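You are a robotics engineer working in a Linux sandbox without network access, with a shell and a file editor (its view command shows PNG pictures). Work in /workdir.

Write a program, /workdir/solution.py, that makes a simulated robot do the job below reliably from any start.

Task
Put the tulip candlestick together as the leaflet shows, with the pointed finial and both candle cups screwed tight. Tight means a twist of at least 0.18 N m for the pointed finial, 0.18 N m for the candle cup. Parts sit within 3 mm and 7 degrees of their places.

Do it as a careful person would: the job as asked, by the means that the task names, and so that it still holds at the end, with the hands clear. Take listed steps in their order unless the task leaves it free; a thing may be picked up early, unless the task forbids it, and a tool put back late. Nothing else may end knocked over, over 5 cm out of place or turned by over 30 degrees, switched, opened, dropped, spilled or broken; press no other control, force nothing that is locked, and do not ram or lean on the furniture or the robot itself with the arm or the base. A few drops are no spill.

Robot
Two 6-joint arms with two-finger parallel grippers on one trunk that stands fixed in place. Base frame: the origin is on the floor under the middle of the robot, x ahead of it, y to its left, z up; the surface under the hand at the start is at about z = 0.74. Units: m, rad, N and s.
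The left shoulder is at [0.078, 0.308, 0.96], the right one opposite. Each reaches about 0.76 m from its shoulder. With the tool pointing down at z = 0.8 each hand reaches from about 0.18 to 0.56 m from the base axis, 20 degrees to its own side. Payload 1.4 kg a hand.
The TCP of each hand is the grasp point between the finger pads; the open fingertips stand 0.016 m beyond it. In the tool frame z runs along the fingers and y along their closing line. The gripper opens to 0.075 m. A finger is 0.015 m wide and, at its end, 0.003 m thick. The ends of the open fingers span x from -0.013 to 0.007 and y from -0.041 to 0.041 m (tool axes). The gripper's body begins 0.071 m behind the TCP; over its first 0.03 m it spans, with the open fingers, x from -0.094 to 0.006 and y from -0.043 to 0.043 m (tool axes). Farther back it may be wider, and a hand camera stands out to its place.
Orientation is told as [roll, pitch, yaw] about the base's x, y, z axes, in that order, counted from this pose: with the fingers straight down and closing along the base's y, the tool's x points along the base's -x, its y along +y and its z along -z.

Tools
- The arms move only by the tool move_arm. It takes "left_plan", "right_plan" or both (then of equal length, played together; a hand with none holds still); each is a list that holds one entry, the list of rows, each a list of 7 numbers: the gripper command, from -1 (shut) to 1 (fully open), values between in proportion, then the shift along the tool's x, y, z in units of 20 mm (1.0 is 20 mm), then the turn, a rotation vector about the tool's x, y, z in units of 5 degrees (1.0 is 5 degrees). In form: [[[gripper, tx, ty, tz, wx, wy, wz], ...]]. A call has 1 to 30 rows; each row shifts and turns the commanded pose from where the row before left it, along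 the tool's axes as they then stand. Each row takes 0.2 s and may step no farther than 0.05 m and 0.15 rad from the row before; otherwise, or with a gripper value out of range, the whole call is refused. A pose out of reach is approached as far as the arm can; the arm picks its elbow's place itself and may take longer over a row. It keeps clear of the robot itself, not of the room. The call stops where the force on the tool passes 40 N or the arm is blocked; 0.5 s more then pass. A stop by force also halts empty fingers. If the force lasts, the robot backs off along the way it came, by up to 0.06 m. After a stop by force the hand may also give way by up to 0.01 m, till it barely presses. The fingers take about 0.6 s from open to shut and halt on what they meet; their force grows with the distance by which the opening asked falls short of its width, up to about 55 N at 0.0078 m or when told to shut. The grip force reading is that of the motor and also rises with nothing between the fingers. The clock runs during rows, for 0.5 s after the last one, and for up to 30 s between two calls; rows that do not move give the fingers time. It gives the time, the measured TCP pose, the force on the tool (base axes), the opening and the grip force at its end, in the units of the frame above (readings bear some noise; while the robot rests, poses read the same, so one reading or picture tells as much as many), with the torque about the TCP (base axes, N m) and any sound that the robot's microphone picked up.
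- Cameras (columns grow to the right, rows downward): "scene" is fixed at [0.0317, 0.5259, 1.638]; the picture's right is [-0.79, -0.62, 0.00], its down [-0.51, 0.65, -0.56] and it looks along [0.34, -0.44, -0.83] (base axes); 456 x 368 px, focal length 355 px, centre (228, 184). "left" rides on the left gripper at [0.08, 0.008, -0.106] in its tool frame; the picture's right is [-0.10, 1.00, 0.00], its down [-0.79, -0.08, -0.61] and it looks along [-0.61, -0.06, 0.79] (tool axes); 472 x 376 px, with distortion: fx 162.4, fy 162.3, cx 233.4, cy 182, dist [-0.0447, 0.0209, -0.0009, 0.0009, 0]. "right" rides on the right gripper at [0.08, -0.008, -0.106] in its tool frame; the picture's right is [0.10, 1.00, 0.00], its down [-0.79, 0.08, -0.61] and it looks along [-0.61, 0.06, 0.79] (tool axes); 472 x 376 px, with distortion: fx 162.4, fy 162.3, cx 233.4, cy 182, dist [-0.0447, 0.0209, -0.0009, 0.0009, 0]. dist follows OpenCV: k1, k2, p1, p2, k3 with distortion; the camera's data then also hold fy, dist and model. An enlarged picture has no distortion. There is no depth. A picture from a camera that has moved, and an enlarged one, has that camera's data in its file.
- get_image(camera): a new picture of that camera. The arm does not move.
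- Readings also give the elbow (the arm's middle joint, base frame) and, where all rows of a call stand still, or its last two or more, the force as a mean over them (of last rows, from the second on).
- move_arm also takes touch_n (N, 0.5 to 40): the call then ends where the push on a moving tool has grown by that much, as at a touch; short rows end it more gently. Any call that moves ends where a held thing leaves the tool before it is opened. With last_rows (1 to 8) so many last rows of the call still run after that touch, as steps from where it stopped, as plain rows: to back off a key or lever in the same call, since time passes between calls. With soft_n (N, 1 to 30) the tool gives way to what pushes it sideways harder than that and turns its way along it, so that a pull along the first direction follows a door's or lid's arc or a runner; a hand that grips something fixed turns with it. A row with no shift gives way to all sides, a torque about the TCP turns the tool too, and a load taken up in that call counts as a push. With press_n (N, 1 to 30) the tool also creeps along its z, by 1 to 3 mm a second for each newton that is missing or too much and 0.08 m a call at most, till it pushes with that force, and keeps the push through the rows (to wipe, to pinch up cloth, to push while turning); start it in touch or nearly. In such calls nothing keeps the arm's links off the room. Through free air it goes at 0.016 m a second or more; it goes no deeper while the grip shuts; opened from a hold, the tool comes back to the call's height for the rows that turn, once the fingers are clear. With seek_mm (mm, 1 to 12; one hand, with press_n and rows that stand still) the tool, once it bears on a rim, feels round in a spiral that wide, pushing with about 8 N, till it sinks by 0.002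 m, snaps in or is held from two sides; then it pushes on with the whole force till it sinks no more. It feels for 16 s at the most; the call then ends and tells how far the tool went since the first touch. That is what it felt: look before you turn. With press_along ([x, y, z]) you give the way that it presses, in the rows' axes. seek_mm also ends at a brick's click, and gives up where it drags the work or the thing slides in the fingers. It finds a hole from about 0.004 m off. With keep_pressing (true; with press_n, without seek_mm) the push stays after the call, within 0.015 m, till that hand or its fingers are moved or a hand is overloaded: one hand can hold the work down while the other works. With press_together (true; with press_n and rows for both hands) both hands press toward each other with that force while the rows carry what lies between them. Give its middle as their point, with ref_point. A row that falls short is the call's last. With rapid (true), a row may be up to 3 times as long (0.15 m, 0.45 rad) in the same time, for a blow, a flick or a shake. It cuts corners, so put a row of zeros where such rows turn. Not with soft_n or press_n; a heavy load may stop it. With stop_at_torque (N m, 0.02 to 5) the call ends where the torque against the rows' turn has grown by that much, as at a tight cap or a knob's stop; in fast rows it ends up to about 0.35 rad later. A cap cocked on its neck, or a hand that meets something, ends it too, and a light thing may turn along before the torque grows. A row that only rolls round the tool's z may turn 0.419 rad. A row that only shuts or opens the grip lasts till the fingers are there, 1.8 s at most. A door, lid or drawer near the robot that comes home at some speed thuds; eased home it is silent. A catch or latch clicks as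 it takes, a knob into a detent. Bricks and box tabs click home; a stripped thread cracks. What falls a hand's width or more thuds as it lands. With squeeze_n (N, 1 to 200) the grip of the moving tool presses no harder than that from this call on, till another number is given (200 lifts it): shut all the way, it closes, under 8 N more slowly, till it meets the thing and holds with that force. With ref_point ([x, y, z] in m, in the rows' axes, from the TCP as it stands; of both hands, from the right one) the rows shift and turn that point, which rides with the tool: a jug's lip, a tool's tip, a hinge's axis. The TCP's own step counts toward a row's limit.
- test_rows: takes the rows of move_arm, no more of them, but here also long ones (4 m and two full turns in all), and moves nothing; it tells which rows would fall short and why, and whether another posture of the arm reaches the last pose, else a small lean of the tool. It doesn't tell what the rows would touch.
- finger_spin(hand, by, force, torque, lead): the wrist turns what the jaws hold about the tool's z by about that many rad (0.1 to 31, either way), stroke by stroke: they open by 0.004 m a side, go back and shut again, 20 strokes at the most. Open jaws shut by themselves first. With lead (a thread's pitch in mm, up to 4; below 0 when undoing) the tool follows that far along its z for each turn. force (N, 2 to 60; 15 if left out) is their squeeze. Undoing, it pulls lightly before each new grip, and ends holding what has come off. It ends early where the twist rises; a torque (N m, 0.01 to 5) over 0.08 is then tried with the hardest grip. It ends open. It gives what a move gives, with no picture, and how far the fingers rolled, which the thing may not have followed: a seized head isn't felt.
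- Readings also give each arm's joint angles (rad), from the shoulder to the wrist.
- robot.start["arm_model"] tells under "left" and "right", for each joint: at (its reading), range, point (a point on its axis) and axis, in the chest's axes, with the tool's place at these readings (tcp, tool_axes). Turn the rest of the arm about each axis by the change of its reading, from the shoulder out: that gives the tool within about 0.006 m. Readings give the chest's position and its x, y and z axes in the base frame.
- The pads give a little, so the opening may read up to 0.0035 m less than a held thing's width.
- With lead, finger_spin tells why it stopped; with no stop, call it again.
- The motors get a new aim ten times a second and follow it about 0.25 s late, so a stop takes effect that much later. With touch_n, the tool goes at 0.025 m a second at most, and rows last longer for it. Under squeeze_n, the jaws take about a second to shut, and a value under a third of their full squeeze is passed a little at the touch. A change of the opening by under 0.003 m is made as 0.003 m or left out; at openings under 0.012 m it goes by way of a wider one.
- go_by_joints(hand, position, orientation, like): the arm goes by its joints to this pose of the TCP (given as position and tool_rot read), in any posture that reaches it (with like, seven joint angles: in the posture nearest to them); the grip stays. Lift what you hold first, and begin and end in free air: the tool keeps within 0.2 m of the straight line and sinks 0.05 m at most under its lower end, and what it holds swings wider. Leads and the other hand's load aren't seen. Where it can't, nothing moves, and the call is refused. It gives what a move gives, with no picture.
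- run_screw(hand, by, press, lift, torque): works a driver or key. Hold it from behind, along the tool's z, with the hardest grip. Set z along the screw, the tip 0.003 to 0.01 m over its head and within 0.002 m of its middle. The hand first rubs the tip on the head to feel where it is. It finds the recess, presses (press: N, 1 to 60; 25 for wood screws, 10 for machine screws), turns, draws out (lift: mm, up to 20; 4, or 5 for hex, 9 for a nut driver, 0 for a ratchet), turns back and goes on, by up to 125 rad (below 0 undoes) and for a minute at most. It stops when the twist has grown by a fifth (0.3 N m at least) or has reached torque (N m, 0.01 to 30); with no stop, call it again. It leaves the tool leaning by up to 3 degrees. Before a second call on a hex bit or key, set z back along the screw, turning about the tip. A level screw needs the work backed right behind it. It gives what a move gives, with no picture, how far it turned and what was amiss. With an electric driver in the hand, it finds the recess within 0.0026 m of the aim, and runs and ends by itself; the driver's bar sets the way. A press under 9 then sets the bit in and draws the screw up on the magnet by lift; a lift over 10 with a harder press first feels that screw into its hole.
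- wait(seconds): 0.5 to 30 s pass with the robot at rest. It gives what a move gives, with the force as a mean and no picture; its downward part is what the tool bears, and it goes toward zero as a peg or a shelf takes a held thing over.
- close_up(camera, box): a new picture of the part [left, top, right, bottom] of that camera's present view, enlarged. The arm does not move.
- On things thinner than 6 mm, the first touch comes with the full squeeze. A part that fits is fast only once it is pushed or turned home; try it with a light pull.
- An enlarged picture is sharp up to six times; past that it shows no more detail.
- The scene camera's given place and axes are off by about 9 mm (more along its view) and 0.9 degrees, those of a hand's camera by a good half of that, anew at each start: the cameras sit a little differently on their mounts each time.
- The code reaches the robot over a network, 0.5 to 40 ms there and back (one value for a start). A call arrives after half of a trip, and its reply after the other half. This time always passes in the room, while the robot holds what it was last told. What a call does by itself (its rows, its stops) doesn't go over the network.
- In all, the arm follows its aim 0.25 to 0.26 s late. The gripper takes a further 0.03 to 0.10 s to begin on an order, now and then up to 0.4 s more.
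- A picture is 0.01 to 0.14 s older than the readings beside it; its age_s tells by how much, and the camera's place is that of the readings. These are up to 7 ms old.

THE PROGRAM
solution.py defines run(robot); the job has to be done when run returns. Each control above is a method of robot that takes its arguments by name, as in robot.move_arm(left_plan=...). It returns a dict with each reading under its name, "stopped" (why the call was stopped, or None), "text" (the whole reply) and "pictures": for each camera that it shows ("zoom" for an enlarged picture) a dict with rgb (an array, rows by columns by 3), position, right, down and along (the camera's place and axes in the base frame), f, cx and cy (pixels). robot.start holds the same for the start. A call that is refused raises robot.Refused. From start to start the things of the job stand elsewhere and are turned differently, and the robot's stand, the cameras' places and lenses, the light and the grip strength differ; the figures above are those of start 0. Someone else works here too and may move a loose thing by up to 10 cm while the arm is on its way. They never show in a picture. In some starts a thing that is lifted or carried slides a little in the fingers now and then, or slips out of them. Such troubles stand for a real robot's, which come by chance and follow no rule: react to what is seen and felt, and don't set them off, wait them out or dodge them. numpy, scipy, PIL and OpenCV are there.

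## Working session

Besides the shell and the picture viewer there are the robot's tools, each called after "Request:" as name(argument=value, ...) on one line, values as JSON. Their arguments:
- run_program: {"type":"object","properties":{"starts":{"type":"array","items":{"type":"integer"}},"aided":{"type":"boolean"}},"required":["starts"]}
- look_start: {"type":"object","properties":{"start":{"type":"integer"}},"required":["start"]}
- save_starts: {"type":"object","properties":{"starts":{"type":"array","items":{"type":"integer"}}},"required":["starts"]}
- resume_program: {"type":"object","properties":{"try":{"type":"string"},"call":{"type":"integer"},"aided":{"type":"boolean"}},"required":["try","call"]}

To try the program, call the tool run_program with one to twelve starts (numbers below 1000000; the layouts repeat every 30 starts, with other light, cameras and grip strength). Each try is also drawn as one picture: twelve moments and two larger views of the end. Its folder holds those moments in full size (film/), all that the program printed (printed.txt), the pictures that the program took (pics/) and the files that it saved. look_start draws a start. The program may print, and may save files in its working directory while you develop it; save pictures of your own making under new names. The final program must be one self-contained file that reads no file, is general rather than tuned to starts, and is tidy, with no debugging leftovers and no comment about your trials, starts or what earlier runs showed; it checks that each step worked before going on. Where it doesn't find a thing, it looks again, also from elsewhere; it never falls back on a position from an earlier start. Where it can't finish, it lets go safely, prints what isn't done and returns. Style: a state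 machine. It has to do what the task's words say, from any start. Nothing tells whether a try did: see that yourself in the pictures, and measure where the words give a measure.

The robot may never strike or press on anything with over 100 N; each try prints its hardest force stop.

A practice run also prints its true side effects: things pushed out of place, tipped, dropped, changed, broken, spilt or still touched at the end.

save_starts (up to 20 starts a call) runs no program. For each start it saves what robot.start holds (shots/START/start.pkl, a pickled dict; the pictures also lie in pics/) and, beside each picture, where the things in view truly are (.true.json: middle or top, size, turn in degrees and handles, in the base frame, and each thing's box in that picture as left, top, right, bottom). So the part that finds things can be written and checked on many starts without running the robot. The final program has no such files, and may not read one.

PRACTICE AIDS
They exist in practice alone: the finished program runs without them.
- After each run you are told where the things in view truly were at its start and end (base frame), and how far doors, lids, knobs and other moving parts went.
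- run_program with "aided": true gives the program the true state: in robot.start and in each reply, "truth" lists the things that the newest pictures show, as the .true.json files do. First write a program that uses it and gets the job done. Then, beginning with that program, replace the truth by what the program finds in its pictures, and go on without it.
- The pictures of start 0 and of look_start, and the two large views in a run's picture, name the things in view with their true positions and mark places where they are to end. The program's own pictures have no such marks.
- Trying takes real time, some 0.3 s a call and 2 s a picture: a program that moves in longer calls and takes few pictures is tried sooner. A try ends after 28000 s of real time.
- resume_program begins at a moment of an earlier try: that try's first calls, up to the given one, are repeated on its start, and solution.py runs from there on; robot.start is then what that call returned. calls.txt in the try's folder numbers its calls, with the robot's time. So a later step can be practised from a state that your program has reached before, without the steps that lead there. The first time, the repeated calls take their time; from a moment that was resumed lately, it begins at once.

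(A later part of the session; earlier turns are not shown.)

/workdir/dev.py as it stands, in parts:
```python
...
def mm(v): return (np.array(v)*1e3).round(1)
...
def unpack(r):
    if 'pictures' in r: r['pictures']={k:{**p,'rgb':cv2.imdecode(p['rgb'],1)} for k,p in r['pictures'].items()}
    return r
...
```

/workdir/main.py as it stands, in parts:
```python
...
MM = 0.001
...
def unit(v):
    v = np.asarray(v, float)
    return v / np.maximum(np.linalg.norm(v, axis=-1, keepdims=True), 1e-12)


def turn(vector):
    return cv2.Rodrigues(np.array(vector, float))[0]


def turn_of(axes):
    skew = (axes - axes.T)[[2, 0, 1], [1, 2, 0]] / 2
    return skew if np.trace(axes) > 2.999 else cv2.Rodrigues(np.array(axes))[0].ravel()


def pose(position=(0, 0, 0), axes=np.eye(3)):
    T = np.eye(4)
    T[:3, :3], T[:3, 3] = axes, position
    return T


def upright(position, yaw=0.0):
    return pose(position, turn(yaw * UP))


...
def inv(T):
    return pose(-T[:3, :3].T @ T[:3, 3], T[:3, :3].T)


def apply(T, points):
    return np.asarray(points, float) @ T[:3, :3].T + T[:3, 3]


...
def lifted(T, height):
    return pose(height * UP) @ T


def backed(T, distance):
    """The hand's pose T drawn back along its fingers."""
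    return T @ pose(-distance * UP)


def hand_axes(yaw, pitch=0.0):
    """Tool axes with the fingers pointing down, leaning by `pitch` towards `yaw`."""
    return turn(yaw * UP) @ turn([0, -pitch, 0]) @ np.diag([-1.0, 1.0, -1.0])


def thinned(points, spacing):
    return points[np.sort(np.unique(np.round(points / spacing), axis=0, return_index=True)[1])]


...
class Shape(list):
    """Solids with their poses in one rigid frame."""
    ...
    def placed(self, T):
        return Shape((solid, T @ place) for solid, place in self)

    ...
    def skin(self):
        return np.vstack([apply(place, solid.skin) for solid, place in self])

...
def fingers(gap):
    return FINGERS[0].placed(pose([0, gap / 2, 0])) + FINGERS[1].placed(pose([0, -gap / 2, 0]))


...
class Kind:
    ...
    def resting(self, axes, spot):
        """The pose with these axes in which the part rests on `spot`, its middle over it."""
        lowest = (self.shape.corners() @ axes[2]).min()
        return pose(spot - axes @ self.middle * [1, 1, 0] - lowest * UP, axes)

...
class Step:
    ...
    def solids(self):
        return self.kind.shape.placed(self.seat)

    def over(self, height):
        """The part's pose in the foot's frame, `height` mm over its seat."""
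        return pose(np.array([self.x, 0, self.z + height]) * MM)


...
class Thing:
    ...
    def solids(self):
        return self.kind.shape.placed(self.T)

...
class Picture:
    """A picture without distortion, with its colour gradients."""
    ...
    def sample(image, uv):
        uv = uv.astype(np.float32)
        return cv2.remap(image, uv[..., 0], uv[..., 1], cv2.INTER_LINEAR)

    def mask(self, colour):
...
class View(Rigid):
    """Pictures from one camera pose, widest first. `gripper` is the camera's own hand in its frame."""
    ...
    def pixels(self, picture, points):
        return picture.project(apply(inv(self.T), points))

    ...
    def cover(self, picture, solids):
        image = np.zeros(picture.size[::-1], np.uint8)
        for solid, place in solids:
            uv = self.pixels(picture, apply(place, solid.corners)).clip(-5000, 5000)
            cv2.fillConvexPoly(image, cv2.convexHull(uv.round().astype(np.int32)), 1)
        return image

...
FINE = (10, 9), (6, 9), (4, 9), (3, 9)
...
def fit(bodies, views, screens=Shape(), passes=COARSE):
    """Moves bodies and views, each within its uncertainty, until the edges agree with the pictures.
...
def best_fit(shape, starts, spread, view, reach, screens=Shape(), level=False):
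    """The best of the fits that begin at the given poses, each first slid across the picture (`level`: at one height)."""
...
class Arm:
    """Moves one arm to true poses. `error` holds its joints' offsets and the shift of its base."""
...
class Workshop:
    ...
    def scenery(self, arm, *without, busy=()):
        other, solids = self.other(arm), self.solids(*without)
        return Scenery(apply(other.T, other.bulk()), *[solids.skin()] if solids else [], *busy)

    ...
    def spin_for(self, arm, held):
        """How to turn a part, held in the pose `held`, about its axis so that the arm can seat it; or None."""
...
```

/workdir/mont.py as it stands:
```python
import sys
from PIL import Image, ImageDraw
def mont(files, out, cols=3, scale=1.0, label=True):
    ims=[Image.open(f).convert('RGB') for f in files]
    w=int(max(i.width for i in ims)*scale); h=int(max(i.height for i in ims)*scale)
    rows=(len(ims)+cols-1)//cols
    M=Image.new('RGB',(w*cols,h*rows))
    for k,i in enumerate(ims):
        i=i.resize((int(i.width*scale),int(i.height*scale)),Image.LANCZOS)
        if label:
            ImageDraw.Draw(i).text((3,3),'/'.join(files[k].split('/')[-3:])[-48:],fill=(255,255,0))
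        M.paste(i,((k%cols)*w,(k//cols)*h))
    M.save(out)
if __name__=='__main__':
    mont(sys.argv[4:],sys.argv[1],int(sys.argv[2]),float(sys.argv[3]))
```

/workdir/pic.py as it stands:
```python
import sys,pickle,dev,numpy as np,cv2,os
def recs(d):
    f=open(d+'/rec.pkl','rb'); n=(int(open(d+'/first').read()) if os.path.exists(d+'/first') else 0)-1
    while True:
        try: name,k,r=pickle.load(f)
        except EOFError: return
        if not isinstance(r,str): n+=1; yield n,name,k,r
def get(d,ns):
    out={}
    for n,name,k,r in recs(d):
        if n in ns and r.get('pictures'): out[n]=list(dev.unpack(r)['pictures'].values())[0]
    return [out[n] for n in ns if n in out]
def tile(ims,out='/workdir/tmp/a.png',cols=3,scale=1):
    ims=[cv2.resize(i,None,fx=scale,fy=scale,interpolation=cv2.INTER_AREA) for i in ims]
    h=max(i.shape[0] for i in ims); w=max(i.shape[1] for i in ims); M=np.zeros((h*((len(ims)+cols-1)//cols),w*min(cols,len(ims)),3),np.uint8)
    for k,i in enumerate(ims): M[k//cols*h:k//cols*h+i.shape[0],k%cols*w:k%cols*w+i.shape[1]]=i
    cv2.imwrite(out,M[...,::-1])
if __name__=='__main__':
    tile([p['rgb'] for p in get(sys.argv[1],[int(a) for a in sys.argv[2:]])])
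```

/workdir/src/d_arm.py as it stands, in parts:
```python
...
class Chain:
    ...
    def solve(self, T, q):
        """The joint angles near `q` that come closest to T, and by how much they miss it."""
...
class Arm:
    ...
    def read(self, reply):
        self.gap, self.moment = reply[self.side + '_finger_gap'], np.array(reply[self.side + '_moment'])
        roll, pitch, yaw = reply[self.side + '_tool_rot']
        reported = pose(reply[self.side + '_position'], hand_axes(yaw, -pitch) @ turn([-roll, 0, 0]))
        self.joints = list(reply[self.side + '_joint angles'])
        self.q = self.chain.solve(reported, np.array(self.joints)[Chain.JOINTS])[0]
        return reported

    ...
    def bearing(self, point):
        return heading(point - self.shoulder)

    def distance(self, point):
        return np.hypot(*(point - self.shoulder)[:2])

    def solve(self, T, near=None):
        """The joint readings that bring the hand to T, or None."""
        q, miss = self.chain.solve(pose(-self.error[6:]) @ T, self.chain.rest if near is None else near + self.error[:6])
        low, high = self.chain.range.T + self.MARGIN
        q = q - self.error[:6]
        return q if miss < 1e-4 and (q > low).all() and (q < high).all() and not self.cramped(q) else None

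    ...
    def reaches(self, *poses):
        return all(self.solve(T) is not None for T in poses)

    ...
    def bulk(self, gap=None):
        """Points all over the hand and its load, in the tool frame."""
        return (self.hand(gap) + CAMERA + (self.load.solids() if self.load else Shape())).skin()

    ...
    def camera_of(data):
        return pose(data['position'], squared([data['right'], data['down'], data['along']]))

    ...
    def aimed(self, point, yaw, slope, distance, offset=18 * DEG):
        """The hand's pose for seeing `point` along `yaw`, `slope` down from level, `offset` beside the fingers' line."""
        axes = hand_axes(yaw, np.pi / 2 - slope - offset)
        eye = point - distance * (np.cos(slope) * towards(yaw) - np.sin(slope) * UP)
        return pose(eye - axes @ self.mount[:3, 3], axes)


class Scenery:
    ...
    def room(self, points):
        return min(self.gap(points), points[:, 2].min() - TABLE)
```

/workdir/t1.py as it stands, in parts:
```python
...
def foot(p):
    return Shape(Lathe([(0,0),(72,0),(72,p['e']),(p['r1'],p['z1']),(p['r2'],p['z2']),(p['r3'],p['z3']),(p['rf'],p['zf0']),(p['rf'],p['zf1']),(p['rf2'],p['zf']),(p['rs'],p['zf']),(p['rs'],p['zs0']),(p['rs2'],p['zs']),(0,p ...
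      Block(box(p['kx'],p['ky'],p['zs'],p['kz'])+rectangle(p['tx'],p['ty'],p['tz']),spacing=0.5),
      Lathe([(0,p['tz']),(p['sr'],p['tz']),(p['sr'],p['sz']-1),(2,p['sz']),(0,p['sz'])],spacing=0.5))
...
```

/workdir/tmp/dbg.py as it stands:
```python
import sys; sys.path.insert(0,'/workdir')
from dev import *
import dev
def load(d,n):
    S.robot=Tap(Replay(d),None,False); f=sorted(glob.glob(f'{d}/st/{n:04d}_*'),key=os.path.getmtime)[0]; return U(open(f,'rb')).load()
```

View /workdir/tmp/a.png

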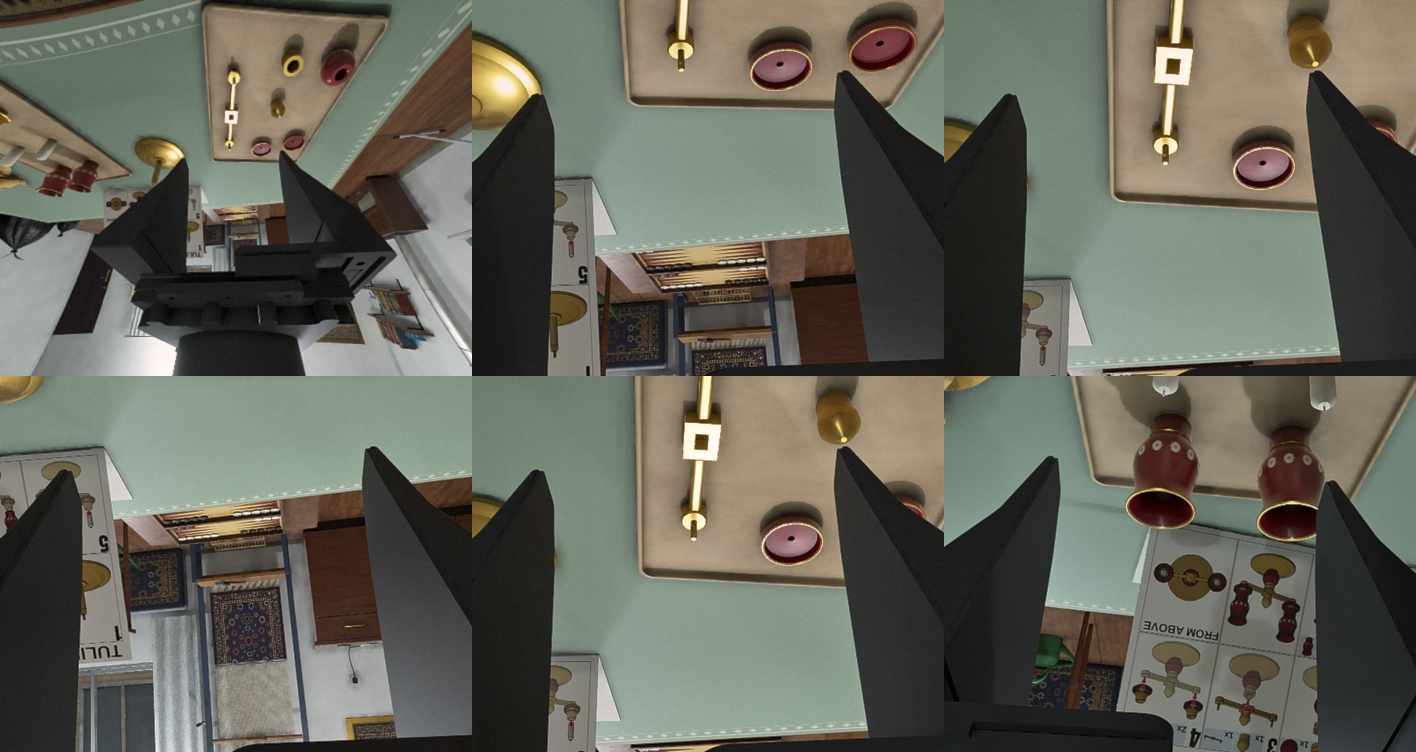

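```bash
cd /workdir; cat > tmp/tune.py <<'E'
import sys; sys.path.insert(0,'/workdir')
from dev import *
import pic,dev,glob
def trial(d):
    rs=[]
    for n,name,k,r in pic.recs(d):
        if n>32: break
        rs.append((n,name,k,r))
    start=dev.unpack(rs[0][3])
    class R: pass
    R.start=start
    for i,(n,name,k,r) in enumerate(rs):
        if name=='close_up' and rs[i-1][1]=='get_image' and rs[i-2][1]=='get_image':
            side=k['camera']; a=Arm(R,side)
            data=dev.unpack(dict(rs[i-1][3]))['pictures'][side]
            mv=[x for x in rs[:i] if x[1]=='move_arm'][-1][3]; a.read(mv)
            a.q=a.chain.solve(a.camera_of(data)@inv(a.given_mount),a.q)[0]
            view=View(a.T@a.mount,[Picture(data),Picture(dev.unpack(dict(r))['pictures']['zoom'])],Shape())
            shape,T=fingers(a.gap),a.T
            out=[]
            for shifts,sp,reach,again in (((-6,0,6),(4,4,.35,.35),16,0),(range(-24,25,4),(4,4,.35,.35),20,1)):
                seen=best_fit(shape,[pose(s*MM*view.T[:3,2])@T for s in shifts],sp,view,reach*MM)
                if again: fit([seen],[view],passes=FINE)
                dd=inv(a.given_mount)@inv(seen.T)@view.T
                out.append(f'{seen.support:.2f} {mm(dd[:3,3])} {np.degrees(turn_of(dd[:3,:3]))}')
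            print(d[5:],n,side,' | '.join(out))
seen=set()
for d in sorted(glob.glob('runs/*'))[::-1]:
    s=d.split('start')[-1]
    if os.path.exists(d+'/rec.pkl') and not os.path.exists(d+'/first') and s not in seen:
        seen.add(s)
        try: trial(d)
        except Exception as e: print(d,e)
E
python3 tmp/tune.py
```

```text
029_start4 4 left 0.52 [ 5.2  3.8 -4.7] [-0.3 -0.1 -0.3] | 0.52 [ 5.3  3.6 -4.7] [-0.4 -0.1 -0.3]
029_start4 8 right 0.47 [ 2.9  0.8 -3.8] [-0.3  0.   0.1] | 0.47 [ 3.   0.5 -3.8] [-0.5 -0.   0.1]
029_start3 4 left 0.28 [-0.1  8.7  8.9] [ 0.1 -0.1 -0.8] | 0.49 [ 0.7  7.  12.8] [-0.2 -0.  -0.6]
029_start3 8 left 0.53 [ 0.7  7.  12.8] [-0.2 -0.  -0.6] | 0.53 [ 0.7  6.9 12.8] [-0.2 -0.  -0.6]
029_start3 12 left 0.28 [-2.5  9.7  0.3] [-0.4 -0.  -0.7] | 0.47 [ 0.8  7.1 12.7] [-0.1 -0.1 -0.6]
029_start3 21 left 0.27 [-0.3  8.7  8.6] [ 0.1 -0.1 -0.8] | 0.49 [ 0.9  6.9 12.8] [-0.2 -0.1 -0.6]
029_start3 25 left 0.53 [ 0.7  7.1 12.8] [-0.1 -0.  -0.5] | 0.53 [ 0.7  6.9 12.8] [-0.2 -0.  -0.6]
029_start3 29 right 0.49 [1.5 5.7 0.6] [-0.4  0.  -0.1] | 0.49 [1.5 5.3 0.6] [-0.5  0.  -0.1]
026_start8 4 left 0.53 [ 6.2 -1.   4.3] [-0.1 -0.  -0.2] | 0.53 [ 6.2 -1.   4.3] [-0.1 -0.1 -0.2]
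026_start8 8 right 0.49 [-0.7 -5.  -1. ] [-0.4  0.1  0.3] | 0.49 [-0.7 -5.5 -1. ] [-0.6  0.1  0.3]
026_start0 4 left 0.51 [-1.   2.3  5.3] [-0.2  0.   0.4] | 0.52 [-0.9  2.1  5.3] [-0.3 -0.   0.5]
026_start0 8 right 0.50 [-3.3  5.9 -5.2] [-0.3  0.1  0.3] | 0.50 [-3.4  5.7 -5.2] [-0.4  0.1  0.3]
```

```bash
cd /workdir; grep -e sight -e 'cal ' runs/029_start3/log.txt | head -28 | cut -c1-150; ls runs/029_start3/ov | grep foot | head -12 | tr '\n' ' '; o=runs/029_start3/ov; python3 mont.py tmp/a.png 2 0.36 $(ls $o/*foot* | head -6)
```

```text
[33 18s] sight left err[ -0.2  25.5 -15.1] q [ 34. -11. 112.  49.  90.  -0.]
[37 21s] sight left err[ 0.2 13.  -7.7] q [26. 21. 88. 44. 90.  1.]
[41 24s] sight left err[ 0.4 11.  -0.3] q [ 32.  52.  32.  83. 101.  40.]
[45 27s] sight left err[ 3.6 11.6 -3.2] q [ 41.  15. 110.  22. 115.  33.]
[49 30s] sight left err[ -3.   12.  -19.8] q [  9.  16. 109.  24.  61. -38.]
[53 33s] sight left err[ -7.6  12.8 -12.1] q [ 16.  39.  58.  68.  73. -46.]
[58 39s] sight right err[ -6.   -5.3 -10.7] q [37. 42. 57. 54. 90.  1.]
[62 41s] sight right err[-6.6 -6.  -9. ] q [ 33.  51.  39.  66.  80. -23.]
[66 44s] sight right err[ -4.5  -3.2 -10.1] q [ 26.  30.  90.  25.  67. -28.]
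[70 47s] sight right err[ -1.2  -5.8 -13.4] q [ 51.  33.  84.  30. 117.  35.]
[70 47s] cal left [ -2.6 -11.9   5.9  12.    2.2   5.9] [ 40.3   0.4 -14.2]
[70 47s] cal right [ 6.9 -0.3  0.3 -1.9  1.6 -3.1] [-40.3  -0.4  -0.2]
[79 57s] sight left err[ -2.8  31.6 -19.2] q [ 34. -12. 113.  50.  90.  -0.]
[83 60s] sight left err[ 0.7 10.6 -8.3] q [20. 34. 69. 50. 91.  1.]
[87 62s] sight left err[-4.5  9.3 -0. ] q [ 28.  57.  25.  78. 107.  41.]
[91 65s] sight left err[ 2.5  9.7 -3.5] q [ 32.  26.  95.  25. 114.  32.]
[95 68s] sight left err[  0.2   5.1 -13.1] q [  4.  27.  94.  27.  63. -36.]
[99 70s] sight left err[-3.1  5.9 -7.4] q [ 14.  50.  37.  72.  79. -27.]
[104 77s] sight right err[-5.5 -2.6 -8. ] q [36. 54. 42. 49. 90.  1.]
[108 79s] sight right err[-5.1 -2.7 -4.9] q [ 27.  51.  56.  38.  68. -26.]
[112 82s] sight right err[ -2.2  -4.4 -10.2] q [ 47.  56.  43.  46. 116.  33.]
[112 82s] cal left [-0.2  0.3  0.7 -3.  -2.  -5.1] [1.7 0.4 5.4]
[112 82s] cal right [ 0.2  0.4 -0.1 -2.1  1.7 -3. ] [-1.7 -0.4  2.6]
[174 130s] sight left err[ 8.6 -0.6  0.8] q [ 46.   3. 108.  53.  93.   7.]
[178 133s] sight left err[ 8.6 -1.   1. ] q [ 53.  11.  96.  62. 103.  48.]
[182 136s] sight left err[ 7.  -1.1  0.8] q [ 18. -12. 136.  32.  59. -43.]
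[186 139s] sight left err[ 6.8 -2.1  0.1] q [ 38.  13.  92.  66.  82. -40.]
[191 145s] sight right err[ 7.3 -3.8  0.2] q [ 48.  -0. 115.  40.  89.   4.]
0033_foot.jpg 0037_foot.jpg 0041_foot.jpg 0045_foot.jpg 0049_foot.jpg 0053_foot.jpg 0058_foot.jpg 0062_foot.jpg 0066_foot.jpg 0070_foot.jpg 0079_foot.jpg 0083_foot.jpg 
```

View /workdir/tmp/a.png

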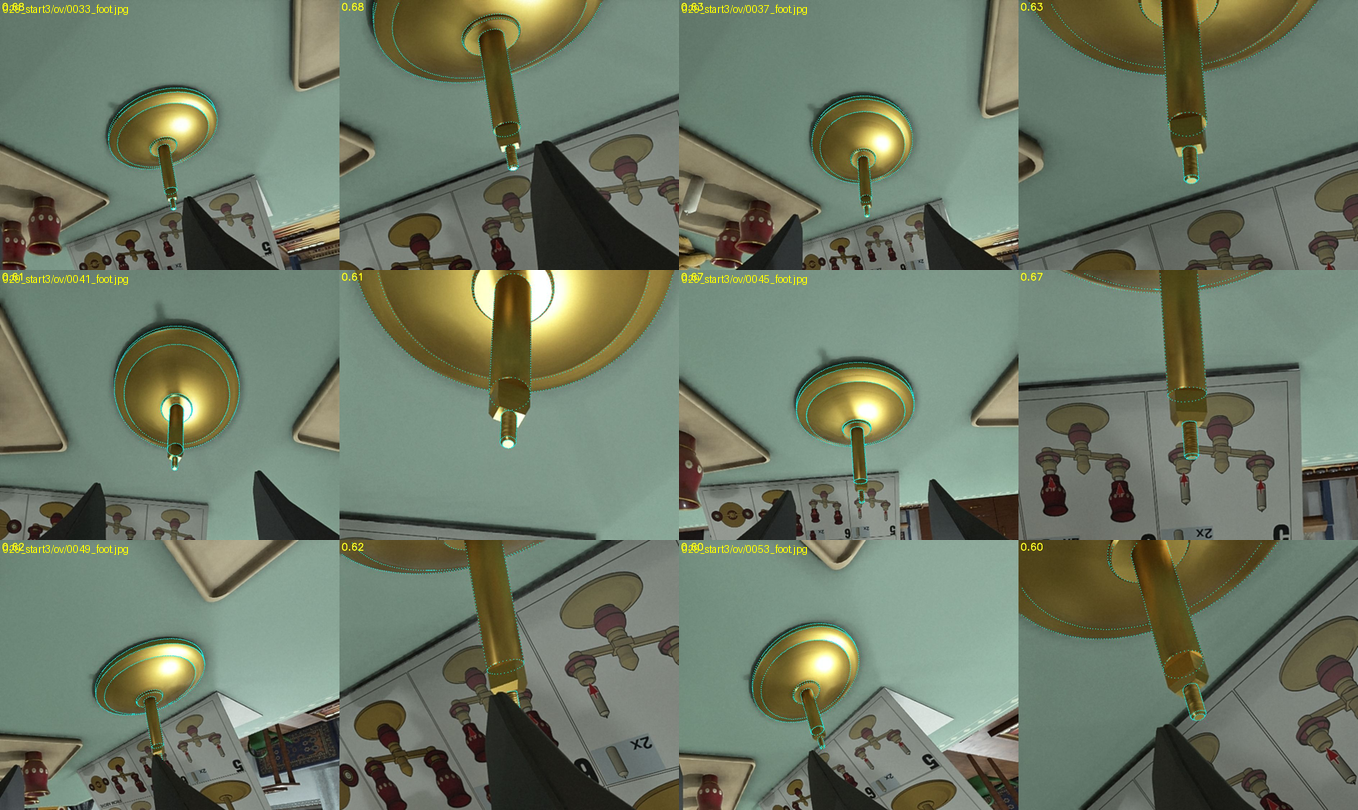

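```bash
cd /workdir; cat > tmp/w1.py <<'E'
exec(open('/workdir/tmp/dbg.py').read())
j=load('runs/029_start4',252)
arm,step,kind=j.worker,j.step,j.step.kind
spin=j.spin_for(arm,arm.load.T)
def hand(h): return j.foot@step.over(h)@upright([0,0,0],spin)@inv(arm.load.T)
print(arm.side,np.degrees(spin),mm(hand(0)[:3,3]),hand(0)[:3,:3]*100)
busy=[apply(hand(h),arm.bulk(WIDE_OPEN)) for h in (0,kind.clear/2,kind.clear+20)]
w=j.watcher; point=(j.foot@step.over(kind.entry))[:3,3]
sc=j.scenery(w,busy=busy); sc0=j.scenery(w); bulk=w.bulk()
for d in 0.25+0.03*np.arange(5):
  for sl in (22,30,38,48):
    row=[]
    for sw in (-45,-30,-15,0,15,30,45):
        T=w.aimed(point,w.bearing(point)+sw*DEG,sl*DEG,d)
        row.append(f"{'R' if w.reaches(T) else '-'}{sc.room(apply(T,bulk))*1e3:4.0f}/{sc0.room(apply(T,bulk))*1e3:3.0f}")
    print(f'{d:.2f}',sl,' '.join(row))
print(len(j.bare), j.bare.min(0),j.bare.max(0))
E
python3 tmp/w1.py
```

```text
right -36.05593580606301 [344.2  15.1 796.4] [[ 59.9 -68.1  42. ]
 [-55.2 -73.2 -40. ]
 [ 58.    0.8 -81.5]]
0.25 22 R   1/ 80 R   2/ 80 R   1/ 63 R   1/ 14 -  -2/ -2 -  -9/ -9 - -10/-10
0.25 30 R   2/ 80 R   0/ 80 R   1/ 70 R   1/ 38 R   2/ 18 -   1/  8 -   1/ 11
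0.25 38 R   1/ 80 R   1/ 80 R   1/ 80 R   0/ 56 R   2/ 36 R   2/ 36 R   1/ 36
0.25 48 R   1/ 80 R   1/ 80 R   1/ 80 R   1/ 73 R   1/ 70 R   1/ 70 R   1/ 70
0.28 22 R   1/ 80 R   2/ 80 R   2/ 50 R   0/  9 - -13/-13 - -14/-14 - -14/-14
0.28 30 R   1/ 80 R   3/ 80 R   1/ 58 R   1/ 28 -   2/ 21 -   3/ 21 -   1/ 21
0.28 38 R   1/ 80 R   2/ 80 R   2/ 79 R   2/ 55 R   3/ 55 R   3/ 55 R   1/ 55
0.28 48 R   3/ 80 R   2/ 80 R   1/ 80 R   0/ 80 R   2/ 80 R   1/ 80 R   2/ 80
0.31 22 R  12/ 80 R   1/ 80 R   1/ 36 -   1/  1 -  -3/ -3 -  -3/ -3 -  -3/ -3
0.31 30 R   1/ 80 R   2/ 80 R   2/ 59 R   1/ 36 -   2/ 36 -   2/ 36 -   1/ 36
0.31 38 R   2/ 80 R   3/ 80 R   2/ 73 R   1/ 73 R   2/ 73 R   2/ 73 R   1/ 73
0.31 48 R   2/ 80 R   2/ 80 R   1/ 80 R   1/ 80 R   2/ 80 R   2/ 80 R   3/ 80
0.34 22 R  31/ 80 R   2/ 80 R   1/ 33 -   1/  9 -   2/  9 -   2/  9 -   9/  9
0.34 30 R  13/ 80 R   2/ 80 R   1/ 51 R   1/ 51 -   1/ 51 -   3/ 51 -  17/ 51
0.34 38 R   3/ 80 R   3/ 80 R   4/ 80 R   1/ 80 R   2/ 79 R   3/ 78 R   2/ 80
0.34 48 R   2/ 80 R   3/ 80 R   1/ 80 R   1/ 80 R   2/ 80 R   1/ 80 R   2/ 80
0.37 22 R  52/ 80 R   5/ 80 R  17/ 27 -   8/ 20 -  11/ 20 -   9/ 20 -  20/ 20
0.37 30 R  35/ 80 R   2/ 80 R   1/ 66 R   2/ 65 -   1/ 56 -   3/ 56 -  38/ 56
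0.37 38 R  17/ 80 R   3/ 80 R   2/ 80 R   1/ 80 R   4/ 80 R   2/ 80 R  20/ 80
0.37 48 R   3/ 80 R   5/ 80 R   3/ 80 R   2/ 80 R   3/ 80 R   2/ 80 R   3/ 80
6401 [ 0.2 -0.6  0.7] [0.7 0.6 0.7]
```

```bash
cd /workdir; cat > tmp/w2.py <<'E'
exec(open('/workdir/tmp/dbg.py').read())
j=load('runs/029_start4',256)
arm=j.worker; held=arm.load; self=j
kind, scenery = held.kind, self.scenery(arm)
bulk, bare = (arm.hand(kind.width * MM + 12 * MM) + CAMERA).skin(), cKDTree(self.bare[:, :2])
spots = [spot for spot in thinned(self.bare, 0.05) if np.hypot(*(spot - self.foot[:3, 3])[:2]) > 0.17]
print(len(spots))
spots = sorted(spots, key=lambda spot: abs(arm.distance(spot) - 0.28) + 0.1 * abs(arm.bearing(spot)))[:10]
print(mm(spots)); print(held.T*100)
lean = np.arccos(-held.T[2, 2]) / DEG
for tilt in (0, kind.rights / 2, kind.rights, *kind.rests, lean):
    for spot, swing in itertools.product(spots[:3], SWINGS[:3]):
        outward = arm.bearing(spot)
        axes = hand_axes(outward + swing)
        axes = turn(unit(np.cross(axes @ held.T[:3, 2], UP)) * (lean - tilt) * DEG) @ axes
        rest = kind.resting(axes @ held.T[:3, :3], spot)
        T, corners = rest @ inv(held.T), apply(rest, kind.shape.corners())
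        print(tilt,mm(spot),np.degrees(swing).round(),'low',mm(apply(T, bulk)[:, 2].min()-spot[2]),'bare',mm(bare.query(corners[:, :2])[0].max()),mm(scenery.gap(corners)),mm(scenery.gap(apply(T, bulk))),arm.reaches(T), arm.reaches(lifted(T, 0.035)), arm.reaches(backed(T, 0.04)))
im=np.zeros((700,1300,3),np.uint8)
for p in j.bare: cv2.circle(im,(int(650-p[1]*1e3),int(700-p[0]*1e3)),2,(0,255,0) if p[2]<0.743 else (0,200,255),-1)
for p in j.solids().skin(): cv2.circle(im,(int(650-p[1]*1e3),int(700-p[0]*1e3)),1,(255,255,255),-1)
cv2.imwrite('tmp/a.png',im)
E
python3 tmp/w2.py | head -42
```

```text
95
[[ 325. -305.  746.]
 [ 335. -335.  746.]
 [ 320. -295.  746.]
 [ 325. -275.  746.]
 [ 310. -255.  746.]
 [ 325. -205.  746.]
 [ 315. -180.  746.]
 [ 300. -160.  746.]
 [ 375. -260.  746.]
 [ 325. -175.  746.]]
[[  3.9 -81.4  58.   -1.4]
 [-99.9  -4.2   0.8  -0. ]
 [  1.8 -57.9 -81.5   2.5]
 [  0.    0.    0.  100. ]]
0 [ 325. -305.  746.] 0.0 low 13.9 bare 24.6 2.5 2.1 True True False
0 [ 325. -305.  746.] 20.0 low 13.9 bare 24.4 2.7 0.8 True True True
0 [ 325. -305.  746.] -20.0 low 13.9 bare 24.7 2.4 1.8 True True True
0 [ 335. -335.  746.] 0.0 low 13.9 bare 26.4 7.0 1.3 True True False
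0 [ 335. -335.  746.] 20.0 low 13.9 bare 26.4 6.8 0.4 True True False
0 [ 335. -335.  746.] -20.0 low 13.9 bare 26.4 6.7 0.7 True True False
0 [ 320. -295.  746.] 0.0 low 13.9 bare 26.4 2.0 0.4 True True True
0 [ 320. -295.  746.] 20.0 low 13.9 bare 26.4 2.1 0.6 True True True
0 [ 320. -295.  746.] -20.0 low 13.9 bare 26.4 2.1 0.9 True True True
10.0 [ 325. -305.  746.] 0.0 low 16.2 bare 24.3 3.4 2.6 True True True
10.0 [ 325. -305.  746.] 20.0 low 16.2 bare 24.0 3.6 1.1 True True True
10.0 [ 325. -305.  746.] -20.0 low 16.2 bare 24.5 3.1 3.3 True True True
10.0 [ 335. -335.  746.] 0.0 low 16.2 bare 26.1 7.2 0.8 True True True
10.0 [ 335. -335.  746.] 20.0 low 16.2 bare 26.0 7.2 2.1 True True True
10.0 [ 335. -335.  746.] -20.0 low 16.2 bare 26.3 6.9 1.6 True True True
10.0 [ 320. -295.  746.] 0.0 low 16.2 bare 26.0 2.6 3.7 True True True
10.0 [ 320. -295.  746.] 20.0 low 16.2 bare 26.1 2.9 0.7 True True True
10.0 [ 320. -295.  746.] -20.0 low 16.2 bare 26.0 2.5 1.6 True True True
20 [ 325. -305.  746.] 0.0 low 18.0 bare 24.1 3.3 7.3 True True True
20 [ 325. -305.  746.] 20.0 low 18.0 bare 24.1 3.1 3.2 True True True
20 [ 325. -305.  746.] -20.0 low 18.0 bare 23.9 4.2 3.5 True True True
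20 [ 335. -335.  746.] 0.0 low 18.0 bare 25.9 7.8 1.7 True True True
20 [ 335. -335.  746.] 20.0 low 18.0 bare 25.9 7.3 3.2 True True True
20 [ 335. -335.  746.] -20.0 low 18.0 bare 26.0 7.4 1.0 True True True
20 [ 320. -295.  746.] 0.0 low 18.0 bare 25.9 3.5 8.2 True True True
20 [ 320. -295.  746.] 20.0 low 18.0 bare 25.9 2.8 1.1 True True True
20 [ 320. -295.  746.] -20.0 low 18.0 bare 25.9 3.7 5.4 True True True
```

View /workdir/tmp/a.png

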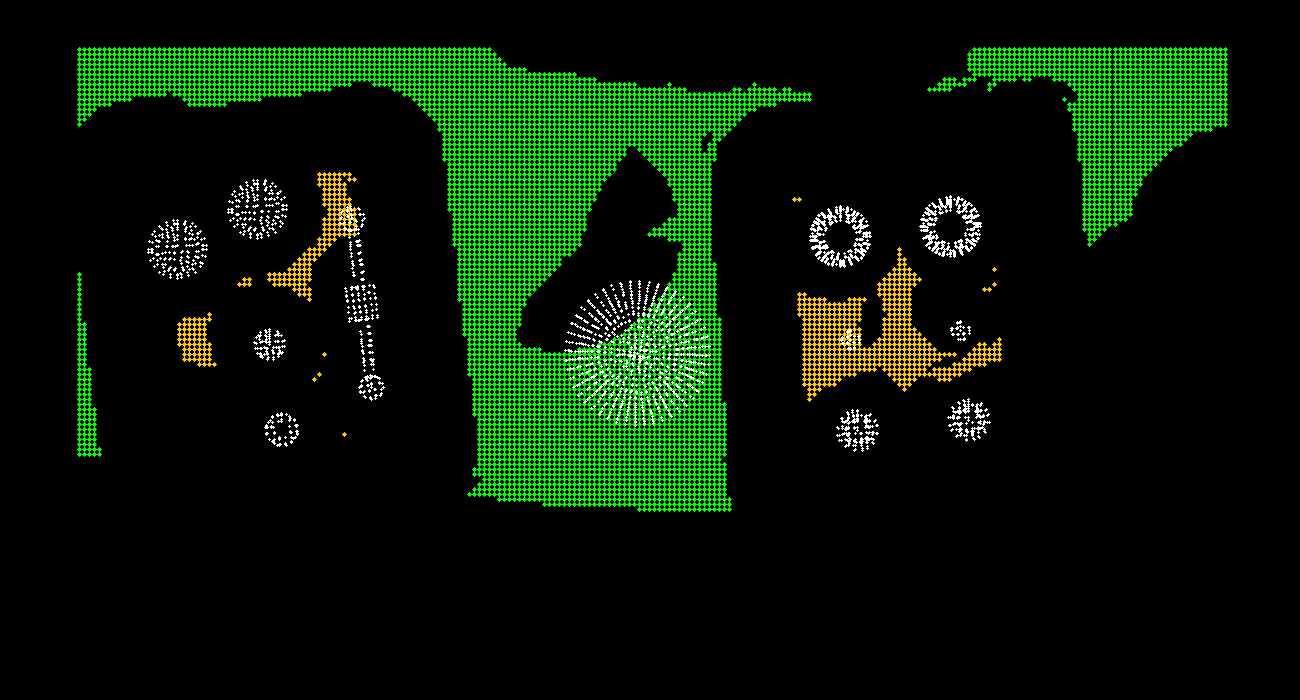

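```bash
cd /workdir; cat > tmp/fstat.py <<'E'
import sys; sys.path.insert(0,'/workdir')
import pic,numpy as np,glob
np.set_printoptions(precision=1,suppress=True,linewidth=200)
for d in ['runs/026_start0','runs/026_start8','runs/029_start3','runs/029_start4']+sorted(glob.glob('runs/01[5-9]*'))+sorted(glob.glob('runs/02[0-2]*')):
    try:
        out=[]
        for n,name,k,r in pic.recs(d):
            if name=='move_arm' and len(k)==1:
                s=list(k)[0][:-5]; rows=k[s+'_plan'][0]
                if len(rows)<=4: out.append((n,np.linalg.norm(r[s+'_wrist_force']),r[s+'_wrist_force'][2]))
        a=np.array(out); print(d,len(a),np.percentile(a[:,1],[50,90,97,100]),[(int(n),round(f)) for n,f,z in out if f>9][:22])
    except Exception as e: pass
E
python3 tmp/fstat.py
```

```text
runs/026_start0 347 [ 1.4  2.8  3.7 13.3] [(114, 13), (116, 13)]
runs/026_start8 271 [ 1.4  3.5  7.7 15.1] [(107, 12), (109, 12), (173, 15), (175, 15), (251, 9), (252, 10)]
runs/029_start3 377 [ 1.5  4.9 23.2 36.7] [(167, 11), (1114, 10), (1150, 9), (1151, 11), (1154, 17), (1155, 19), (1156, 24), (1157, 24), (1158, 26), (1159, 28), (1160, 30), (1161, 34), (1162, 34), (1163, 37), (1188, 12), (1189, 13), (1190, 14), (1191, 17), (1192, 18), (1193, 21), (1194, 22), (1195, 22)]
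runs/029_start4 35 [ 1.3  3.1 11.8 13.7] [(122, 12), (124, 14)]
runs/017_start0 2 [1.8 1.9 2.  2. ] []
runs/017_start17 3 [1.9 2.3 2.4 2.4] []
runs/018_start0 11 [ 1.7  3.8 11.6 15. ] [(111, 15)]
runs/018_start17 12 [ 2.   2.9 10.3 14. ] [(99, 14)]
runs/020_start17 179 [ 1.3  3.2  4.5 17.2] [(101, 12), (105, 17), (107, 14), (108, 15)]
runs/020_start8 11 [ 2.1  4.2 11.3 14.3] [(106, 14)]
runs/022_start17 80 [1.2 2.3 2.9 5.2] []
```

```bash
cd /workdir; cat > tmp/rim.py <<'E'
exec(open('/workdir/tmp/dbg.py').read())
import pic
def rim_spots(view):
    picture = view.pictures[0]
    free = view.cover(picture, view.gripper.placed(view.T)) == 0
    uv = view.pixels(picture, GRID + (TRAY + 4 * MM) * UP)
    cloth, tray = [cv2.morphologyEx(picture.sample(picture.mask(colour) * free, uv), cv2.MORPH_OPEN, np.ones((4, 4))) > 0.5 for colour in ('green','tray')]
    near = np.hypot(*(GRID - view.T[:3,3]).T[:2]).T < 0.45
    return GRID[tray & near & (cv2.dilate(cloth.astype(np.uint8), np.ones((7, 7))) > 0)] + (TRAY + 8 * MM) * UP
ims=[]
for d,n in (('runs/029_start4',53),('runs/029_start3',112),('runs/026_start0',None),('runs/026_start8',None)):
    f=sorted(glob.glob(d+'/st/*find_parts*'))[0]; n=int(os.path.basename(f)[:4])
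    j=load(d,n); im=np.zeros((600,1300,3),np.uint8); cnt=0
    for m,name,k,r in pic.recs(d):
        if m<=n: continue
        if m>n+60 or cnt>4: break
        if name=='get_image':
            a=[a for a in j.arms if a.side==k['camera']][0]; data=dev.unpack(dict(r))['pictures'][a.side]
            a.q=a.chain.solve(a.camera_of(data)@inv(a.given_mount),a.q)[0]
            if a.T[2,3]<0.97: continue
            view=View(a.T@a.mount,[Picture(data,a.balance)],a.hand().placed(inv(a.mount))); cnt+=1
            for p in rim_spots(view): cv2.circle(im,(int(650-p[1]*1e3),int(720-p[0]*1e3)),2,[(0,255,0),(0,200,255),(255,0,255),(255,255,0),(255,255,255)][cnt-1],-1)
    ims.append(im)
pic.tile(ims,cols=2,scale=0.55)
E
python3 tmp/rim.py
```

```text
(no output)
```

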